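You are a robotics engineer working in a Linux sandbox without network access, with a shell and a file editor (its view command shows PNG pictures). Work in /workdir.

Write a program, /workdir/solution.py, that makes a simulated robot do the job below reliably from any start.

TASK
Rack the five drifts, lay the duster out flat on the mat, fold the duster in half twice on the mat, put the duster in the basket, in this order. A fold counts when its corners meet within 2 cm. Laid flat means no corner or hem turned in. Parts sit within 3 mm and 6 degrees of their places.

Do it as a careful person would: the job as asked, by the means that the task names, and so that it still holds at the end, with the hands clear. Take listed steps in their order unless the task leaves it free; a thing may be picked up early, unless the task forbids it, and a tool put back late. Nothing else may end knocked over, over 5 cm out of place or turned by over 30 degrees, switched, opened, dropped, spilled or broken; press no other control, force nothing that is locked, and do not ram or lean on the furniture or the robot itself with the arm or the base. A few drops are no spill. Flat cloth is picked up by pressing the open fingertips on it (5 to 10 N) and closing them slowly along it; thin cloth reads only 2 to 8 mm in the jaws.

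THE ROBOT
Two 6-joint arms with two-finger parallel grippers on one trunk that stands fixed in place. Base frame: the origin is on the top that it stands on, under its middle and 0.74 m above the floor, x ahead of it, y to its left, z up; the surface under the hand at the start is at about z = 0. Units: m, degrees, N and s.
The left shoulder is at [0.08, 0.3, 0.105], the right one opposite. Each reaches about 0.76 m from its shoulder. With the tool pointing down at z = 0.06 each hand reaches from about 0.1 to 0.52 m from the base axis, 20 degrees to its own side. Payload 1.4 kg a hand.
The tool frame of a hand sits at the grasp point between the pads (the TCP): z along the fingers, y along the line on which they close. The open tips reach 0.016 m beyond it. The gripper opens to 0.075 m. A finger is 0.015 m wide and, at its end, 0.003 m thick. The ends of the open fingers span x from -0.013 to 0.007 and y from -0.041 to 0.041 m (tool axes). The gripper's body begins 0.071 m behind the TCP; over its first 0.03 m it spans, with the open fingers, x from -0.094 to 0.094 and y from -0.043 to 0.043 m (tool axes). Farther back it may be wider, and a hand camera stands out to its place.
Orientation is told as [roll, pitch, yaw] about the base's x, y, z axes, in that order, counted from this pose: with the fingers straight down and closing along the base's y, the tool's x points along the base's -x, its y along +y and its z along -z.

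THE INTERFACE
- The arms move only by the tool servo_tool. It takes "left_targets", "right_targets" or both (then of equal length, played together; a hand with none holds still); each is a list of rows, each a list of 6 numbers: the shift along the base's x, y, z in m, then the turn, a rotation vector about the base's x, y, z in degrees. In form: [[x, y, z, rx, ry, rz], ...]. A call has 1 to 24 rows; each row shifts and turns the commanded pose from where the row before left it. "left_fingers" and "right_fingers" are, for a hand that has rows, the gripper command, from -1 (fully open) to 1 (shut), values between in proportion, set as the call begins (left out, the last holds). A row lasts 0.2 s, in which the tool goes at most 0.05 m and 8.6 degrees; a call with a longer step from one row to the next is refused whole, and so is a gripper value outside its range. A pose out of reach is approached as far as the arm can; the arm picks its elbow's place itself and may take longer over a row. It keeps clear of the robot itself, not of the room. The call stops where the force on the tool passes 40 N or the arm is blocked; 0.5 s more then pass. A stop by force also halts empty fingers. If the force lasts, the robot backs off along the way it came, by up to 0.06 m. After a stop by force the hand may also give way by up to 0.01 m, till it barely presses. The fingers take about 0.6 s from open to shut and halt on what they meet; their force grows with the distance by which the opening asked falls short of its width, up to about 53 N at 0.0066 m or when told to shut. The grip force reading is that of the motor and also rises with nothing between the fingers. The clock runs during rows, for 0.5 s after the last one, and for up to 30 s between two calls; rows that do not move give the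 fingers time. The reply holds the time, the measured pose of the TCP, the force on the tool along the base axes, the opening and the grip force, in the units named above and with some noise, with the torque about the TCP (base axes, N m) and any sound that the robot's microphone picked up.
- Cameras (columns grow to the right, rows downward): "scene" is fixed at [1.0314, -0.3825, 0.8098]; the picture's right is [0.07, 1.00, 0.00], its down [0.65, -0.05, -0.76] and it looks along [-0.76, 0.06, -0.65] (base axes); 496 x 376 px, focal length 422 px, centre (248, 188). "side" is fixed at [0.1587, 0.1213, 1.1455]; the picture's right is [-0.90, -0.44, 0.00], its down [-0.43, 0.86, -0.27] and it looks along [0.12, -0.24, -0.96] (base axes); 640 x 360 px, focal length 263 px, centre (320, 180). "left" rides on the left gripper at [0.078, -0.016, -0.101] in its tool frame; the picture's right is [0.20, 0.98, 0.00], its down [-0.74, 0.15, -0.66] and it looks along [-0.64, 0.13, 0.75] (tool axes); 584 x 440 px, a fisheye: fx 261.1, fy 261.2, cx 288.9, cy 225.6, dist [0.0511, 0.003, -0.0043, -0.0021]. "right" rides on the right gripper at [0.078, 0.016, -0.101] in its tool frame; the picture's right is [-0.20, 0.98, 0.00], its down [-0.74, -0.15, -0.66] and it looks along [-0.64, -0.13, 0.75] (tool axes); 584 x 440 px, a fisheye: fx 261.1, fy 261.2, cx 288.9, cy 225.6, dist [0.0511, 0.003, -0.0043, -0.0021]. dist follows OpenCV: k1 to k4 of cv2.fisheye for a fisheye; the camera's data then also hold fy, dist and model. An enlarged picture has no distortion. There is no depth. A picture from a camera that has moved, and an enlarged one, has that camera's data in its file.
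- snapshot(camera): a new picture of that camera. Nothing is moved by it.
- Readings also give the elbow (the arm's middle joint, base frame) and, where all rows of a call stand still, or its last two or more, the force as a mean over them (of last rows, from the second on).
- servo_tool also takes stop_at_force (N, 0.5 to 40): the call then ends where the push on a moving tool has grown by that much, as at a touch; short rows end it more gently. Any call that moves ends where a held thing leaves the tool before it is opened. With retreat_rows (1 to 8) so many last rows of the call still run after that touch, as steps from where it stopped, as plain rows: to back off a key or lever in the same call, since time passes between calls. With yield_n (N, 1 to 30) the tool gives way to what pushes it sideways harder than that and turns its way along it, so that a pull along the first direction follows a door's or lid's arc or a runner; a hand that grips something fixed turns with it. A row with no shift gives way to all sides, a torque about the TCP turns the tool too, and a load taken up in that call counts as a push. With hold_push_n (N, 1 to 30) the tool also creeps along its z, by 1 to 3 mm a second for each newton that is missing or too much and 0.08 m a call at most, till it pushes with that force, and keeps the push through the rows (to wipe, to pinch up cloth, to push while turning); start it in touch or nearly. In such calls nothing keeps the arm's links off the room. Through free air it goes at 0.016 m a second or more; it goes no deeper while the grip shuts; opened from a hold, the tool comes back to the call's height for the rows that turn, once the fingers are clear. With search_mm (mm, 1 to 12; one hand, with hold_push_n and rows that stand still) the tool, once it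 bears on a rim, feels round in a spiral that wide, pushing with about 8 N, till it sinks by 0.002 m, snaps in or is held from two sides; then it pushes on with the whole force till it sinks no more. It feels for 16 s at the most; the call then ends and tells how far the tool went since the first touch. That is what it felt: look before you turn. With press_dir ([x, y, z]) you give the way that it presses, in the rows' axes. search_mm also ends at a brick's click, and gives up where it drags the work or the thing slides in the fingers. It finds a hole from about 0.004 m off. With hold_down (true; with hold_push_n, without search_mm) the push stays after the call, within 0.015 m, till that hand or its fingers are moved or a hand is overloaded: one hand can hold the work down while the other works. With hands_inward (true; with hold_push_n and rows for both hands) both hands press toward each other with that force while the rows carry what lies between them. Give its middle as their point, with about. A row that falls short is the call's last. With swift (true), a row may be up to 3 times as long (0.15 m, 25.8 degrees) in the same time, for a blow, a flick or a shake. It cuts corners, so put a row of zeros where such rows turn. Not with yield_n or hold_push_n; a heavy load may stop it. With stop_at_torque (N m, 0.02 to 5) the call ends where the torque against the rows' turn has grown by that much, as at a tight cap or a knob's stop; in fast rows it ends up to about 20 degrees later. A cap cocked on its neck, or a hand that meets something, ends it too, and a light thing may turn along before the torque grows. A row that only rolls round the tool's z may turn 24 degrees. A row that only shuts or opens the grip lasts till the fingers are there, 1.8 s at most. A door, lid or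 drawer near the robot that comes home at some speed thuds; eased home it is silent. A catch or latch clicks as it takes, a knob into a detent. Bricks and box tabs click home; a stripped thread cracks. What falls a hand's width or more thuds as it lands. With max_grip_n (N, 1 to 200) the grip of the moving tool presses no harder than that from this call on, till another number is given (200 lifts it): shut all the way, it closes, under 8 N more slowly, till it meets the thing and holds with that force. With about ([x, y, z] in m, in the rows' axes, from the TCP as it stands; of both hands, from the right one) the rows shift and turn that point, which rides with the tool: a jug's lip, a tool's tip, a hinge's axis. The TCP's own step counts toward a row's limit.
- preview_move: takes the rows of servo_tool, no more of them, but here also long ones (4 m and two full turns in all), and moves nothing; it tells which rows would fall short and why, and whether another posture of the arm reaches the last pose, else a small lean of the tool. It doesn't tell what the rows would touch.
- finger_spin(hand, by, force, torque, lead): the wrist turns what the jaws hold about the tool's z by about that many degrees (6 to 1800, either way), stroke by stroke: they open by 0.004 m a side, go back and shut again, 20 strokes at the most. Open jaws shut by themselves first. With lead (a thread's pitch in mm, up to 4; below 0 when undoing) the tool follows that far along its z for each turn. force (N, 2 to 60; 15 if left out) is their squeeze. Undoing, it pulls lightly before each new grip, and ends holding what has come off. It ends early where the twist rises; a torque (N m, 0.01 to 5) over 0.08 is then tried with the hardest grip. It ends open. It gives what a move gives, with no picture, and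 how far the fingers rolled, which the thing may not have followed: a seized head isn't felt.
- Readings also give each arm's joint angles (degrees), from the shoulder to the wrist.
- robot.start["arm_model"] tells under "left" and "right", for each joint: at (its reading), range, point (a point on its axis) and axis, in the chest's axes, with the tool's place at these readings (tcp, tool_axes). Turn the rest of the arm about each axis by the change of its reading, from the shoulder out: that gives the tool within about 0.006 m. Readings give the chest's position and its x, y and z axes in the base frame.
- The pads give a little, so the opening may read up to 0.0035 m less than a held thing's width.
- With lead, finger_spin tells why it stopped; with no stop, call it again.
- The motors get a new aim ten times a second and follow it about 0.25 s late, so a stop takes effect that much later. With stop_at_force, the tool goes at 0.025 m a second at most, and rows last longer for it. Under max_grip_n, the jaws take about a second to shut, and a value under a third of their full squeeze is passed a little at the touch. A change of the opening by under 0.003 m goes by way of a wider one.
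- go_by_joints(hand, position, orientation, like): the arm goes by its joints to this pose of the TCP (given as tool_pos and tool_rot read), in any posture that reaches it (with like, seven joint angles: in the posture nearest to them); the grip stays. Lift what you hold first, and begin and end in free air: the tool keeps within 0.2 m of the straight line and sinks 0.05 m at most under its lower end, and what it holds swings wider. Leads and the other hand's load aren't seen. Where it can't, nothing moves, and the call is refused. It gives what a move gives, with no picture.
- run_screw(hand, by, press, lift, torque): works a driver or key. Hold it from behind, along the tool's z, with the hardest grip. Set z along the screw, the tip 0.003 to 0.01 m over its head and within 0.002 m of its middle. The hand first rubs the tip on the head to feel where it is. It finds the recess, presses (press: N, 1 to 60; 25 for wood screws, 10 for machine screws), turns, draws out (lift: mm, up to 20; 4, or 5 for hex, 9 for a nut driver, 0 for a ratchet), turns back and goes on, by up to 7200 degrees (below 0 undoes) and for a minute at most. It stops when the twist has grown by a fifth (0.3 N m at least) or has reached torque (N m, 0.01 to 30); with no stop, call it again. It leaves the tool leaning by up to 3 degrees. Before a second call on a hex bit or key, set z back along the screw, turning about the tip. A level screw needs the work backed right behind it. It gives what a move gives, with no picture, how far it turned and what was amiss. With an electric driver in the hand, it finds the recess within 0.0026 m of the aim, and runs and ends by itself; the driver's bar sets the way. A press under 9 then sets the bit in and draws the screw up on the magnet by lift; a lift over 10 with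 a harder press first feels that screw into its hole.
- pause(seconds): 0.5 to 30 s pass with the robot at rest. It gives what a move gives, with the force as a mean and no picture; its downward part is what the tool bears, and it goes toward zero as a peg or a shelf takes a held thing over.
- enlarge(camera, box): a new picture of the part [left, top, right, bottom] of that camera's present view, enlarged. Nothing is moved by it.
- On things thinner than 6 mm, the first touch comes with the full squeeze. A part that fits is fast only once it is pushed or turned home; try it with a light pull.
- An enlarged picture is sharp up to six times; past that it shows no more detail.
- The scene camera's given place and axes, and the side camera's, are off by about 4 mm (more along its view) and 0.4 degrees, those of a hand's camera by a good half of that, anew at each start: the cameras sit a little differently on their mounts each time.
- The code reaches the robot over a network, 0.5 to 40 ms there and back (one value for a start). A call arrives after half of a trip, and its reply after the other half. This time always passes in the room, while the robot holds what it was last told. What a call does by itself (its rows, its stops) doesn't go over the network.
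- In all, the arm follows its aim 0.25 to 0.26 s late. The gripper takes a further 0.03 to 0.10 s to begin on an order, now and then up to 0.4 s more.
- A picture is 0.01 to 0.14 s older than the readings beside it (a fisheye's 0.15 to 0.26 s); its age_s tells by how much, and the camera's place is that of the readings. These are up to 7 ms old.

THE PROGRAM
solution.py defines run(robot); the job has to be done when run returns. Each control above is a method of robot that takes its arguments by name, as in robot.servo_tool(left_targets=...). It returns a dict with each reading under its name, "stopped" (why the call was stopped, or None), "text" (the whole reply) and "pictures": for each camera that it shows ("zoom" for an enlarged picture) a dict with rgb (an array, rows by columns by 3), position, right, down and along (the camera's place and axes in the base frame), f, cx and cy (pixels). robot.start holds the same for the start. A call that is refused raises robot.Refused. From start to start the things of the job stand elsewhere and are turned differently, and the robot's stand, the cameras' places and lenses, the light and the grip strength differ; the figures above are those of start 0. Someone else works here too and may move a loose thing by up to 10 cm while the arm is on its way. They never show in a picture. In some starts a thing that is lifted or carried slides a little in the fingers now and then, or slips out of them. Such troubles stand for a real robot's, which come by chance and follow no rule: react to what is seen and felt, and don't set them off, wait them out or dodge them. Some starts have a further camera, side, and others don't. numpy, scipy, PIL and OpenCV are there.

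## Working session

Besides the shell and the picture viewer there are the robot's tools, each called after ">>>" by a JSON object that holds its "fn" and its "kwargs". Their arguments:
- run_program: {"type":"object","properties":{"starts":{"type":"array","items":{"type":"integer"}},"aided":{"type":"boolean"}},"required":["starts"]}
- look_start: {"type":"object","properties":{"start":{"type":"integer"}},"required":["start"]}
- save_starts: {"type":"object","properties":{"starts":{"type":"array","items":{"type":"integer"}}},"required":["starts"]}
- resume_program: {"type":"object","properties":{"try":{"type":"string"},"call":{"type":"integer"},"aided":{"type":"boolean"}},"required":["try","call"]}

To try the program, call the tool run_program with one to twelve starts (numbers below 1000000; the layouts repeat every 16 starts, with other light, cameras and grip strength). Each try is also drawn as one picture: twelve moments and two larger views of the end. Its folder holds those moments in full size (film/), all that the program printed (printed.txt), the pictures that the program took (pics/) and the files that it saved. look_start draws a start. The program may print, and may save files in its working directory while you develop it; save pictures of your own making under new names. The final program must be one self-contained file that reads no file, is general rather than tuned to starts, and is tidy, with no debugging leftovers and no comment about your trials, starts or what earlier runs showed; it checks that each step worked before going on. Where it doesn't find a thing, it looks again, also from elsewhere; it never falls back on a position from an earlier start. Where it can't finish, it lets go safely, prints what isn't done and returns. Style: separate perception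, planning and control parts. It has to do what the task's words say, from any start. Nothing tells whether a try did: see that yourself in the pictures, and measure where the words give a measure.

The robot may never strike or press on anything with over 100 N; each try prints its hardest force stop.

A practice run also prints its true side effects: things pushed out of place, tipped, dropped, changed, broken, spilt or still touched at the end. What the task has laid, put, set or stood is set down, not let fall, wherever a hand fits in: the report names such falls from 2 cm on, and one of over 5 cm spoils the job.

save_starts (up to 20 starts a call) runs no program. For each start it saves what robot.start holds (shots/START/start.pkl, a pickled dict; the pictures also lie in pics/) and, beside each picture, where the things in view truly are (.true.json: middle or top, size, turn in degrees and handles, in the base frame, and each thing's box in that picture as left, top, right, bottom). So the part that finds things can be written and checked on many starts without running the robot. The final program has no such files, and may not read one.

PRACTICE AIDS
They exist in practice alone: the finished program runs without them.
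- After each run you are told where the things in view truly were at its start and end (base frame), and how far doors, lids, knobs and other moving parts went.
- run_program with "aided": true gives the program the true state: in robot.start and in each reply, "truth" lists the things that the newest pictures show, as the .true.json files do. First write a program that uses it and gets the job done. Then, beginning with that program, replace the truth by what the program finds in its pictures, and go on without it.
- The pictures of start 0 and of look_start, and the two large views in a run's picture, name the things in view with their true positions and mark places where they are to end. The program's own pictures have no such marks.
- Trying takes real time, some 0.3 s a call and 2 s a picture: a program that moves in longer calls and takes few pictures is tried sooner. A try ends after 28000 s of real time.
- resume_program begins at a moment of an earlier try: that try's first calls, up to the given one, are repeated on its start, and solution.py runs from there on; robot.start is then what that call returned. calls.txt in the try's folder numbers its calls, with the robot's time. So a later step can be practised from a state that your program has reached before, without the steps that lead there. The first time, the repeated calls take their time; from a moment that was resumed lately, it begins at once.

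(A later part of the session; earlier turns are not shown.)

View /workdir/my/m.png

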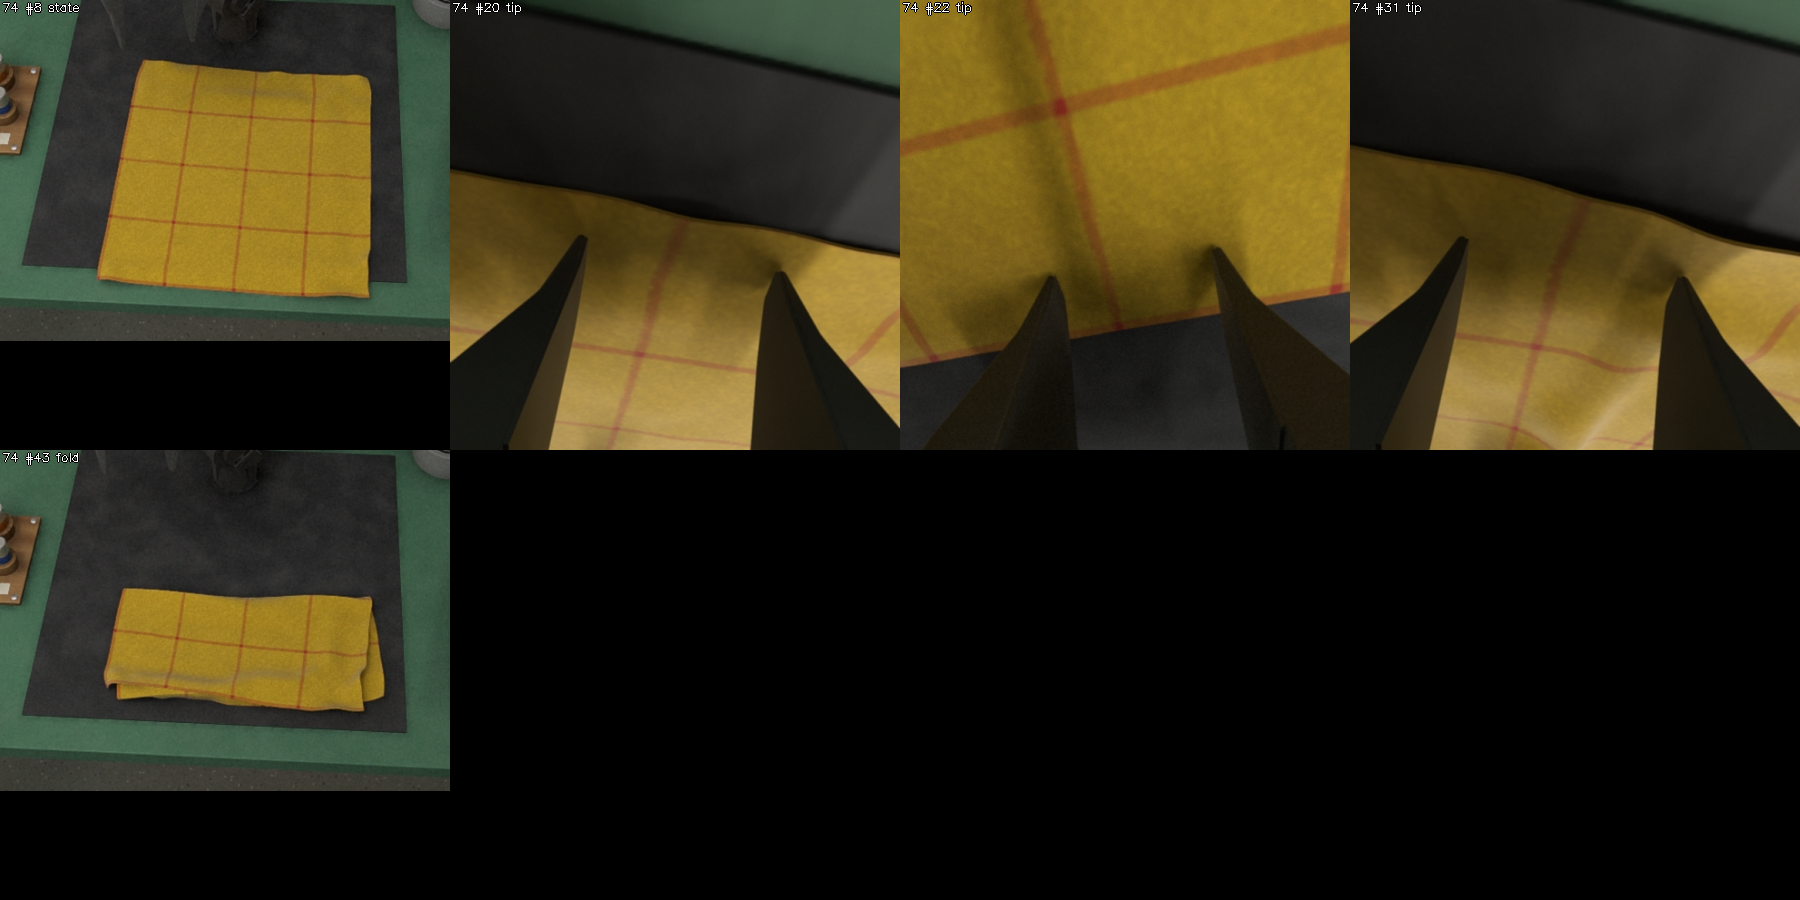

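```bash
cd /workdir && wc -l src/*.py && cat src/45_duster.py
```

```text
   239 src/10_geometry.py
   154 src/20_views.py
   240 src/30_mat.py
   202 src/40_drifts.py
   220 src/45_duster.py
   123 src/60_paths.py
   105 src/62_drift_plans.py
   270 src/64_cloth_plans.py
   187 src/70_control.py
   163 src/80_racking.py
   256 src/82_duster.py
    21 src/90_run.py
  2180 total


# ======================================================================================
# Perception: the duster
# ======================================================================================

DUSTER_SIDE = 0.31
CHECK = DUSTER_SIDE / 4
CLOTH_LEVEL = MAT_TOP + 0.002
OUTLINE_EXCESS = 0.002
TIP_RADIUS = 0.035
NECK_WIDTH = 0.06


def is_duster(rgb):
    return (yellowness(rgb) > 0.27) & (greenness(rgb) < 0.02)


def duster_mask(views, places, z, witnesses=1):
    """Where at level z enough views show the duster, and none shows the mat or the table."""
    seen = bare = 0
    for view in views:
        rgb, shown = view.look_up(at_height(places, z))
        seen, bare = seen + (shown & is_duster(rgb)), bare + (shown & ~is_duster(rgb) & (rgb[..., 0] < 150))
    return (seen >= witnesses) & (bare == 0)


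def red_lines(views, chart):
    """How strongly each cell of the chart shows a line of the duster's check; the sharper a view, the more it counts."""
    points, total, weights = at_height(chart.places(), CLOTH_LEVEL + 0.002), 0.0, 1e-6
    for view in views:
        rgb, shown = view.look_up(points)
        cloth = 1.0 * ndimage.binary_erosion(shown & is_duster(rgb), iterations=2)
        fine, broad = (ndimage.gaussian_filter(cloth * greenness(rgb), blur) / (ndimage.gaussian_filter(cloth, blur) + 1e-6)
                       for blur in np.array([0.001, 0.005]) / chart.cell)
        weight = cloth * np.abs(np.linalg.det(np.stack(np.gradient(view.project(points), axis=(0, 1)), axis=-1)))
        total, weights = total + weight * (broad - fine), weights + weight
    return total / weights


class Tip(NamedTuple):
    """A point where the outline sticks out. Cloth covers a quarter of a disc round a right-angled one."""
    point: np.ndarray
    inward: np.ndarray
    cover: float = 0.5
    rim_index: int = 0

    def deeper(self, depth):
        return self._replace(point=self.point + depth * self.inward)


class Crossing(NamedTuple):
    """Where two lines of the check cross, and the ways in which they run."""
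    point: np.ndarray
    ways: np.ndarray

    @property
    def corner(self):
        """The corner that lies one square of the check farther on."""
        return Tip(self.point + CHECK * self.ways.sum(axis=0), -unit(self.ways.sum(axis=0)), 0.25)


class Outline:
    """The duster as seen from above."""

    def __init__(self, chart, mask, views):
        self.chart, self.mask, self.views = chart, mask, views
        self.cells = chart.places()[mask]
        self.middle = self.cells.mean(axis=0)
        self.area = len(self.cells) * (chart.cell / DUSTER_SIDE) ** 2
        pixels = max(cv2.findContours(mask.astype(np.uint8), cv2.RETR_EXTERNAL, cv2.CHAIN_APPROX_NONE)[0], key=len)[:, 0]
        self.rim = chart.place(pixels)
        disc = length(Chart.around(np.zeros(2), TIP_RADIUS, chart.cell).places()) < TIP_RADIUS
        cover = read_at(mean_over(mask, disc), pixels) + np.linspace(0, 1e-5, len(pixels))
        sharpest = (cover == ndimage.minimum_filter1d(cover, int(0.07 / chart.cell), mode="wrap")) & (cover < 0.46)
        self.tips = [Tip(self.rim[i], self.inward_at(self.rim[i]), cover[i], i) for i in np.flatnonzero(sharpest)]

    def inward_at(self, point):
        return unit(self.cells[length(self.cells - point) < 1.3 * TIP_RADIUS].mean(axis=0) - point)

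    def rim_between(self, first, second):
        """The shorter stretch of the rim from one tip to another."""
        steps = int(wrap(second.rim_index - first.rim_index, len(self.rim)))
        return self.rim.take(first.rim_index + np.sign(steps) * np.arange(abs(steps) + 1), axis=0, mode="wrap")

    def bend_between(self, first, second):
        """How far the rim strays from the straight line between two tips."""
        return np.abs((self.rim_between(first, second) - first.point) @ across(unit(second.point - first.point))).max()

    def corners(self):
        """Where lines fitted to four sides of the rim meet: near right, far right, far left, near left."""
        centre, size, yaw = cv2.minAreaRect((1000 * self.rim).astype(np.float32))
        normals = heading(wrap(yaw, 90) + np.array([180, 270, 0, 90]))
        reach = self.rim @ normals.T
        side = (reach - np.percentile(reach, 90, axis=0)).argmax(axis=1)
        lines = []
        for index, normal in enumerate(normals):
            along, out = self.rim[side == index] @ across(normal), reach[side == index, index]
            slope, level = least_squares(lambda x: x[0] * along + x[1] - out, [0.0, np.median(out)], loss="soft_l1", f_scale=0.001).x
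            lines.append([*(normal - slope * across(normal)), -level])
        crossings = np.cross(lines, np.roll(lines, -1, axis=0))
        return crossings[:, :2] / crossings[:, 2:]

    def sides(self):
        """The width and the length of the smallest rectangle round the outline."""
        return np.sort(cv2.minAreaRect((1000 * self.rim).astype(np.float32))[1]) / 1000

    def tip_towards(self, outward):
        index = np.argmax(self.rim @ heading(outward))
        return min(self.tips, key=lambda tip: abs(wrap(tip.rim_index - index, len(self.rim))))

    def nearest_inside(self, point, depth):
        """The place nearest to a point among those that lie this deep within the outline."""
        depths = ndimage.distance_transform_edt(self.mask)[self.mask] * self.chart.cell
        return self.cells[np.argmin(length(self.cells - point) + 10 * np.maximum(depth - depths, 0.0))]

    def yaw(self):
        """How far the check is turned."""
        lines = red_lines(self.views, Chart.around(self.middle, 0.13, 0.001))
        slope = ndimage.gaussian_filter(lines, 1.5, order=(1, 0)) + 1j * ndimage.gaussian_filter(lines, 1.5, order=(0, 1))
        return np.angle(np.sum(slope ** 4 / (np.abs(slope) ** 2 + 1e-12)), deg=True) / 4

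    def crossing_near(self, place, yaw):
        """The crossing of the check that lies nearest to a place, with its lines about along and across `yaw`; or None."""
        chart, window = Chart.around(place, 0.09, 0.001), Chart.around(np.zeros(2), 0.04, 0.001).places()
        lines = np.minimum(red_lines(self.views, chart), 0.05)
        ways = heading(yaw + np.array([[0.0], [90.0]]) + np.arange(-24, 25))
        scores = np.array([[mean_over(lines, np.exp(-(window @ across(way) / 0.001) ** 2) * (length(window) < 0.04))
                            for way in fan] for fan in ways])
        near = np.abs(Frame(place, yaw).to_local(chart.places())).max(axis=-1) < CHECK / 2
        strength = near * np.sqrt(scores.max(axis=1).clip(0.0).prod(axis=0))
        row, col = np.unravel_index(strength.argmax(), strength.shape)
        if strength.max() < 0.01:
            return None
        return Crossing(chart.place([col, row]), np.array([fan[score[:, row, col].argmax()] for fan, score in zip(ways, scores)]))

    def corner_crossing(self, corner, outward):
        """The upper layer's last crossing before a corner of the outline that points to this bearing; or None."""
        return self.crossing_near(corner - 1.9 * CHECK * heading(outward), outward - 45)

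    def extent(self, start, way):
        """How far the outline goes on from a place within it."""
        cells = Frame(start, bearing(way)).to_local(self.cells)
        return np.sum((cells[:, 0] > 0) * np.maximum(1 - np.abs(cells[:, 1]) / 0.015, 0.0)) * self.chart.cell ** 2 / 0.015

    def margins(self, crossing):
        """How far lower layers stick out at the two hems that meet in the corner beyond this crossing."""
        return np.array([self.extent(crossing.point + CHECK / 2 * other, way) - CHECK - OUTLINE_EXCESS
                         for way, other in (crossing.ways, crossing.ways[::-1])])

    def neck(self, outward):
        """Where the corner that points to this bearing is just narrow enough to lie between the open jaws."""
        corner = Frame(self.rim[np.argmax(self.rim @ heading(outward))], outward)
        cells = corner.to_local(self.cells[length(self.cells - corner.centre) < 0.075])
        for depth in np.arange(0.038, 0.012, -0.002):
            row = cells[np.abs(cells[:, 0] + depth) < 0.002, 1]
            if len(row) and np.ptp(row) < NECK_WIDTH:
                break
        return Frame(corner.to_base([-depth, (row.min(initial=0) + row.max(initial=0)) / 2]), outward)


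def cloth_chart(mat):
    return Chart(mat.frame.centre - [0.27, 0.36], mat.frame.centre + [0.27, 0.62], 0.0015)


def find_duster(views, mat, rack):
    """The duster's outline in these views, or None."""
    chart = cloth_chart(mat)
    places = chart.places()
    mask = duster_mask(views, places, CLOTH_LEVEL)
    for z in (0.012, 0.02):
        mask |= duster_mask(views, places, z, witnesses=3)
    mask &= (rack.beyond(places) > 0.012) & (places[..., 0] < mat.table_rim)
    mask = ndimage.binary_opening(ndimage.binary_fill_holes(ndimage.binary_closing(mask, iterations=2)))
    labels, count = ndimage.label(mask)
    sizes = np.bincount(labels[mask], minlength=1)
    return Outline(chart, labels == sizes.argmax(), views) if sizes.max() * chart.cell ** 2 > 0.004 else None


def has_moved(before, after, mat):
    """Whether the duster has left one place for another between two views of a fixed camera."""
    places = at_height(cloth_chart(mat).places()[::2, ::2], CLOTH_LEVEL)
    (then, shown_then), (now, shown_now) = before.look_up(places), after.look_up(places)
    change = (shown_then & shown_now) * (1 * is_duster(now) - is_duster(then))
    return all(ndimage.binary_erosion(change == sign).sum() > 25 for sign in (-1, 1))


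def cloth_left_at(neck, views):
    """Whether the views show cloth on the mat where this neck was."""
    places = neck.to_base(Chart(np.array([-0.015, -0.025]), np.array([0.01, 0.025]), 0.0015).places())
    return duster_mask(views, places, CLOTH_LEVEL).mean() > 0.3


def is_spread(outline):
    """Whether the outline is a full square with sharp corners and straight hems."""
    corners = [tip for tip in outline.tips if tip.cover < 0.33]
    if len(corners) != 4:
        return False
    points = np.array([tip.point for tip in corners])
    return (length(points - np.roll(points, 1, axis=0)).min() > 0.285 and length(points[:2] - points[2:]).min() > 0.405
            and max(map(outline.bend_between, corners, corners[1:] + corners[:1])) < 0.015)


def open_corners(outline):
    """For the right and the left end of a halved duster: the upper corner, and the shift from it to the lower one; or None."""
    yaw = outline.yaw()
    right, left = (outline.corner_crossing(outline.tip_towards(outward).point, outward) for outward in (yaw - 45, yaw + 45))
    if not (right and left and 0.42 < outline.area < 0.62):
        return None
    (right_side, right_hem), (left_hem, left_side) = outline.margins(right), outline.margins(left)
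    ends = []
    for crossing, (out, aside), shown in ((right, right.ways[::-1], right_hem), (left, left.ways, left_hem)):
        hidden = 2 * (CHECK - outline.extent(crossing.point + CHECK / 2 * aside, -out))
        ahead = shown if shown > 0.003 else min(hidden, shown)
        ends.append((crossing.corner, ahead * out + (left_side - right_side) * across(out)))
    return ends


def is_quartered(outline):
    return outline.sides()[1] < 0.19 and outline.area > 0.19
```

```bash
cd /workdir && cat src/64_cloth_plans.py
```

```text
# ======================================================================================
# Planning: how to hold and lay the duster
# ======================================================================================

LOOKOUT = {RIGHT: [-47, -40, 112, 79, 74, 105], LEFT: [43, 0, 70, 65, 57, 58]}
STROKE_YAW = {RIGHT: 30.0, LEFT: -10.0}
RELEASE_HEIGHT = 0.012
# For the point midway between the hands: x and y from the flat duster's place, z, and the fingers' forward lean.
COURSES = {
    "diagonal": [(0.176, 0.0, 0.245, 0), (0.146, 0.0, 0.2, 0), (0.066, 0.0, 0.15, 0), (-0.054, 0.0, 0.05, 0), (-0.104, 0.0, RELEASE_HEIGHT, 0)],
    "edge": [(-0.07, -0.005, 0.31, 0), (-0.05, -0.005, 0.28, 0), (0.055, 0.0, 0.21, 0), (0.185, 0.015, 0.07, 0), (0.226, 0.02, 0.03, 0)],
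    "hem": [(-0.045, -0.005, 0.28, 0), (-0.025, -0.005, 0.255, 0), (0.07, 0.0, 0.19, 0), (0.185, 0.015, 0.07, 0), (0.218, 0.02, 0.03, 0)],
    "fold": [(0.18, 0.0, 0.15, 0), (0.165, 0.0, 0.125, 10), (0.1, 0.0, 0.09, 20), (0.02, 0.0, 0.04, 30), (-0.005, 0.0, RELEASE_HEIGHT, 30)],
}
TRAIL_START, TRAIL_BEARING = np.array([0.21, 0.05]), -155.0


def lookout(hand, mat):
    """A pose from which the hand's camera overlooks the mat."""
    aside = mat.frame.centre[1] - FOOT[RIGHT][1] + 0.02 if hand == LEFT else 0.0
    return tool_pose(hand, LOOKOUT[hand]).moved(np.array([0.0, aside, 0.0]))


def flat_place(mat):
    """Where the duster is to lie flat: at the mat's far edge, ahead of the right arm's foot."""
    play = (mat.size - DUSTER_SIDE) / 2 - [0.0, 0.002]
    return np.clip(FOOT[RIGHT] + [1.0, 0.02], mat.frame.centre - play, mat.frame.centre + play)


class Grip(NamedTuple):
    """How a hand pinches the cloth at a tip of its outline."""
    tip: Tip
    pose: Pose
    opening: float
    cost: float

    @property
    def yaw(self):
        return bearing(self.pose.axes[:, 1]) - 90

    @property
    def spot(self):
        return self.pose.at(TIP)[:2]


def grip_at(hand, tip, other, aim):
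    """The best pinch at a tip: where the arm can, and always at a straight side, the jaws close along the rim.

    `other` is the other hand's pose; `aim` is the yaw that suits the move to come.
    """
    off, lean, _ = box_points(range(0, 360, 10 if tip.cover < 0.5 else 180), range(-20, 41, 5), (0,)).T
    yaw, askew = bearing(tip.inward) + off, np.abs(wrap(off, 180)) / 90
    spots = tip.point + column(0.022 + 0.009 * askew) * tip.inward
    options = Pose.placing(TIP, at_height(spots, CLOTH_LEVEL + 0.0001 * np.abs(lean)), attitude(yaw, lean))
    cost = (30 * (hardship(hand, options) + hardship(hand, options.moved(0.03 * UP)) + crowding({hand: options, OTHER[hand]: other}))
            + 70 * askew + 0.7 * np.abs(lean) + 0.1 * sideways(hand, options) + 0.3 * np.abs(wrap(yaw - aim)))
    best = cost.argmin()
    return Grip(tip, options.item(best), 0.055 + 0.017 * askew[best], cost[best])


def grips_at(tips, mat, aims):
    """The best pinches of both hands at once, each at its tip."""
    pairs = []
    for first, second in (HANDS, HANDS[::-1]):
        grip = grip_at(first, tips[first], lookout(second, mat).moved(UP), aims[first])
        pairs.append({first: grip, second: grip_at(second, tips[second], grip.pose, aims[second])})
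    return min(pairs, key=cost_of)


def cost_of(grips):
    return sum(grip.cost for grip in grips.values())


def holding_at(hand, xy, z, yaw, lean=0.0, towards=0.0):
    return holding_pose(hand, at_height(xy, z), leaning(lean, towards) @ attitude(yaw))


def set_lower(hand, pose, z):
    """The pose that has the fingertips no higher than z, and the hand upright enough to keep off the table."""
    lean = np.degrees(np.arccos(np.clip(-pose.axes[2, 2], -1, 1)))
    return holding_pose(hand, np.minimum(pose.at(TIP), [np.inf, np.inf, z]), leaning(min(30 - lean, 0), bearing(pose.axes[:, 2])) @ pose.axes)


class Move(NamedTuple):
    """A way to move the duster: pinches, then stretches of stations, each a pose for every hand that holds."""
    kind: str
    grips: dict
    stretches: list


def tip_to_draw(outline, passed_over, mat, basket, random):
    """The tip that is most likely a corner and can be pinched, unless it is near the point to be passed over."""
    def doubt(tip):
        hindered = (max(0.16 - length(tip.point - FOOT[RIGHT]), 0.0) + max(tip.point[0] - mat.table_rim + 0.03, 0.0)
                    + max(0.045 - abs(basket.beyond(tip.point + 0.022 * tip.inward)), 0.0))
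        return (tip.cover - 0.5 * length(tip.point - outline.middle) + 0.02 * random.normal()
                + 0.3 * (length(tip.point - passed_over) < 0.08) + 10 * hindered)

    return min([*outline.tips, Tip(outline.middle, unit(FOOT[RIGHT] - outline.middle))], key=doubt)


def drawing_out(tip, mat):
    """The move that hangs the duster from one tip and trails it across the mat, which draws out the opposite corner."""
    start, end = mat.frame.centre + [0.15, -0.33], mat.frame.centre + [0.01, 0.17]
    yaw = max(bearing(start - end), arm_bearing(RIGHT, end) - 100)
    grip = grip_at(RIGHT, tip, lookout(LEFT, mat), bearing(tip.inward))
    above = (grip.spot + mat.frame.centre + [0.15, -0.1]) / 2
    up = [(above, 0.25, (wrap(grip.yaw) + yaw) / 2), (start + [0.0, 0.1], 0.42, yaw), (start, 0.45, yaw)]
    down = [(start + share * (end - start), z, yaw) for share, z in ((0.08, 0.37), (0.45, 0.16), (0.85, 0.04), (1.0, RELEASE_HEIGHT))]
    return Move("tip", {RIGHT: grip}, [[{RIGHT: holding_at(RIGHT, *station)} for station in way] for way in (up, down)])


def swivel_for(left, right):
    """The turn that brings two points side by side before the robot."""
    return wrap(90 - bearing(left - right))


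def laying(kind, grips, span, place):
    """The move that hangs the duster between both hands and trails it onto the mat along the course of its kind."""
    left, right = grips[LEFT].spot, grips[RIGHT].spot
    swivel, middle, apart = swivel_for(left, right), (left + right) / 2, length(left - right)

    def station(centre, z, lean=0.0, share=1.0):
        half = heading(90 - (1 - share) * swivel) * min(span, apart + share * (span - apart)) / 2
        return {hand: holding_at(hand, centre - MIRROR[hand] * half, z, grip.yaw + share * swivel, lean) for hand, grip in grips.items()}

    top, *rest = np.array(COURSES[kind]) + np.append(place, [0, 0])
    up = [station(middle + share * (top[:2] - middle), rise * top[2], 0.0, share) for share, rise in ((0.2, 0.45), (0.6, 0.85), (1.0, 1.0))]
    return Move(kind, grips, [up, [station(point[:2], *point[2:]) for point in rest]])


def best_grips(pairs, mat):
    """The best pinches at one of these pairs of tips, each given as left, right and an extra cost; or None."""
    options = []
    for left, right, extra in pairs:
        swivel = swivel_for(left.point, right.point)
        if abs(swivel) < 70 and max(left.point[0], right.point[0]) < mat.table_rim - 0.01:
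            grips = grips_at({LEFT: left, RIGHT: right}, mat, {LEFT: -60 - swivel, RIGHT: -30 - swivel})
            if cost_of(grips) < 250:
                options.append((cost_of(grips) + extra, grips))
    return min(options, key=lambda option: option[0], default=(0, None))[1]


def span_of(grips):
    return length(grips[LEFT].spot - grips[RIGHT].spot)


def laying_by_diagonal(outline, mat):
    """The move that lays the duster as a triangle, held by two opposite corners, or None."""
    grips = best_grips([(left, right, 0) for left, right in itertools.permutations(outline.tips, 2)
                        if length(left.point - right.point) > 0.365 and max(left.cover, right.cover) < 0.36], mat)
    return grips and laying("diagonal", grips, min(span_of(grips) + 0.015, 0.385), mat.frame.centre + [0.053, 0.012])


def laying_by_edge(outline, mat):
    """The move that opens a triangle, held by one of its ends and by the upper layer at its apex, or None."""
    apex, pairs = outline.tip_towards(0), []
    crossing = outline.corner_crossing(apex.point, bearing(-apex.inward))
    for end in outline.tips if crossing else []:
        bend, misfit = outline.bend_between(apex, end), length(apex.point - end.point) - DUSTER_SIDE
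        if -0.07 < misfit < 0.025 and end.cover < 0.36 and bend < 0.03:
            pair = crossing.corner.deeper(0.017), end
            pairs.append((*sorted(pair, key=lambda tip: -tip.point[1]), 4000 * bend + 2000 * abs(misfit)))
    grips = best_grips(pairs, mat)
    return grips and laying("edge", grips, min(span_of(grips) + 0.003, 0.265), flat_place(mat))


def laying_by_hem(outline, mat):
    """The move that lays an open duster anew, held at both sides just behind its far hem, or None."""
    left, right = outline.tip_towards(45).point, outline.tip_towards(-45).point
    along = unit(left - right)

    def side_tip(corner, inward):
        behind = corner + (0.04 + max(corner[0] - mat.table_rim + 0.04, 0.0)) * across(along)
        return Tip(outline.nearest_inside(behind, 0.02) - 0.02 * inward, inward)

    grips = best_grips([(side_tip(left, -along), side_tip(right, along), 0)], mat) if 0.22 < length(left - right) < 0.34 else None
    return grips and laying("hem", grips, min(span_of(grips) + 0.003, 0.27), flat_place(mat))


def next_laying(outline, history, mat):
    """The move with both hands that opens the duster further after moves of these kinds, or None."""
    if outline.area > 0.6 and history[-7:].count("hem") < 3:
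        return laying_by_hem(outline, mat)
    if history[-1] == "diagonal":
        return laying_by_edge(outline, mat)
    return laying_by_diagonal(outline, mat)


def pressing(spots):
    """The poses in which these hands press their shut fingertips on the cloth, each at its spot."""
    return {hand: holding_pose(hand, spot, attitude(STROKE_YAW[hand])) for hand, spot in spots.items()}


def drawing_back(outline, mat):
    """Where the hands press on a duster that lies too far out, and where they draw it."""
    frame = Frame(outline.middle, outline.yaw())
    low, high = np.percentile(frame.to_local(outline.rim), [3, 97], axis=0)
    frame.centre = frame.to_base([low[0] + DUSTER_SIDE / 2, (low[1] + high[1]) / 2])
    starts = {hand: outline.nearest_inside(frame.to_base([-0.11, -0.122 * MIRROR[hand]]), 0.03) for hand in HANDS}
    return starts, {hand: start + 1.05 * (flat_place(mat) + frame.to_local(start) - start) for hand, start in starts.items()}


def first_fold(outline, mat):
    """The move that lifts a flat duster by the middles of two sides and lays the hanging halves on each other, or None.

    The upper half comes out a little short, so that it can be drawn out to the lower one's corners.
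    """
    frame, tips = Frame(outline.middle, outline.yaw()), {}
    for hand in HANDS:
        crossing = outline.crossing_near(frame.to_base([0.0, -MIRROR[hand] * CHECK]), frame.yaw)
        if crossing is None:
            return None
        start, outward = crossing.point + 0.005 * crossing.ways[0], -MIRROR[hand] * crossing.ways[1]
        tips[hand] = Tip(start + outline.extent(start, outward) * outward, -outward).deeper(0.005)
    grips = grips_at(tips, mat, {LEFT: -90, RIGHT: -90})
    return laying("fold", grips, span_of(grips), flat_place(mat))


def rim_balls(basket):
    return np.insert(at_height(rectangle_rim(basket.frame, basket.size, 12)[0], basket.top - 0.01), 3, 0.015, axis=1)


def at_neck(neck):
    """The pose in which the right hand's fingertips stand on the mat at both sides of a neck."""
    return within_reach(RIGHT, Pose.placing(TIP, at_height(neck.centre, CLOTH_LEVEL), attitude(neck.yaw)))


def making_way(xy, right, basket):
    """The pose in which the left hand goes on holding the crease at xy and leaves most room for the right hand."""
    lean, towards, yaw = box_points(range(35, 61, 5), range(-70, 1, 10), range(-120, -89, 10)).T
    options = Pose.placing(TIP, at_height(xy, 0.022), leaning(lean, towards) @ attitude(yaw, 0 * yaw))
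    cost = (awkwardness(LEFT, options, 0.0, rim_balls(basket)) + 0.5 * (lean - yaw)
            - 5000 * np.minimum(gap_between_arms({LEFT: options, RIGHT: right}), ARM_SPARE + 0.006))
    return options.item(cost.argmin())


def holding_end(right, apart, z):
    """The station in which the hands hold the end of the halved duster, with the left one at `apart` from the right one."""
    towards = bearing(-apart)
    return {LEFT: holding_at(LEFT, right + apart, z, towards - 90, 35, towards),
            RIGHT: holding_at(RIGHT, right, z, towards + 50, 15, towards + 180)}


def trailing_end(left, right, span, mat):
    """Stretches that hang the halved duster by the end held at these points, and trail its other end over the mat."""
    start, swivel = flat_place(mat) + TRAIL_START, wrap(TRAIL_BEARING - 90 - bearing(left - right))

    def station(xy, z, share=1.0):
        return holding_end(xy, span * heading(TRAIL_BEARING - 90 - (1 - share) * swivel), z)

    return [[station(right + way * (start - right), z, share) for way, z, share in ((0.2, 0.14, 0.4), (0.6, 0.27, 0.8), (1, 0.305, 1))],
            [station(start + way * heading(TRAIL_BEARING), z) for way, z in ((0.015, 0.27), (0.135, 0.2), (0.275, 0.14))]]


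def doubling_back(neck, span):
    """Stations that bring the held end back over the trailed end, whose open corner has this neck."""
    apart = span * heading(TRAIL_BEARING - 84)
    return [holding_end(neck.centre + way * heading(TRAIL_BEARING), apart, z) for way, z in ((0.125, 0.125), (0.055, 0.09), (0.012, 0.04), (0.008, 0.022))]


def stowing(neck, basket):
    """Stations that draw the folded duster, held at this neck, over the basket's rim and along a diagonal of it."""
    outward = 115 + wrap(basket.frame.yaw + 45 - 115, 90)
    along = [(-0.2, 0.11), (-0.1, 0.11), (0.0, 0.085), (0.07, 0.05), (0.088, 0.022)]
    first = neck.centre + 0.07 * heading(neck.yaw + 45)
    return ([{RIGHT: holding_at(RIGHT, first, 0.08, neck.yaw + 40)}]
            + [{RIGHT: holding_at(RIGHT, basket.frame.centre + way * heading(outward), z, outward)} for way, z in along])
```

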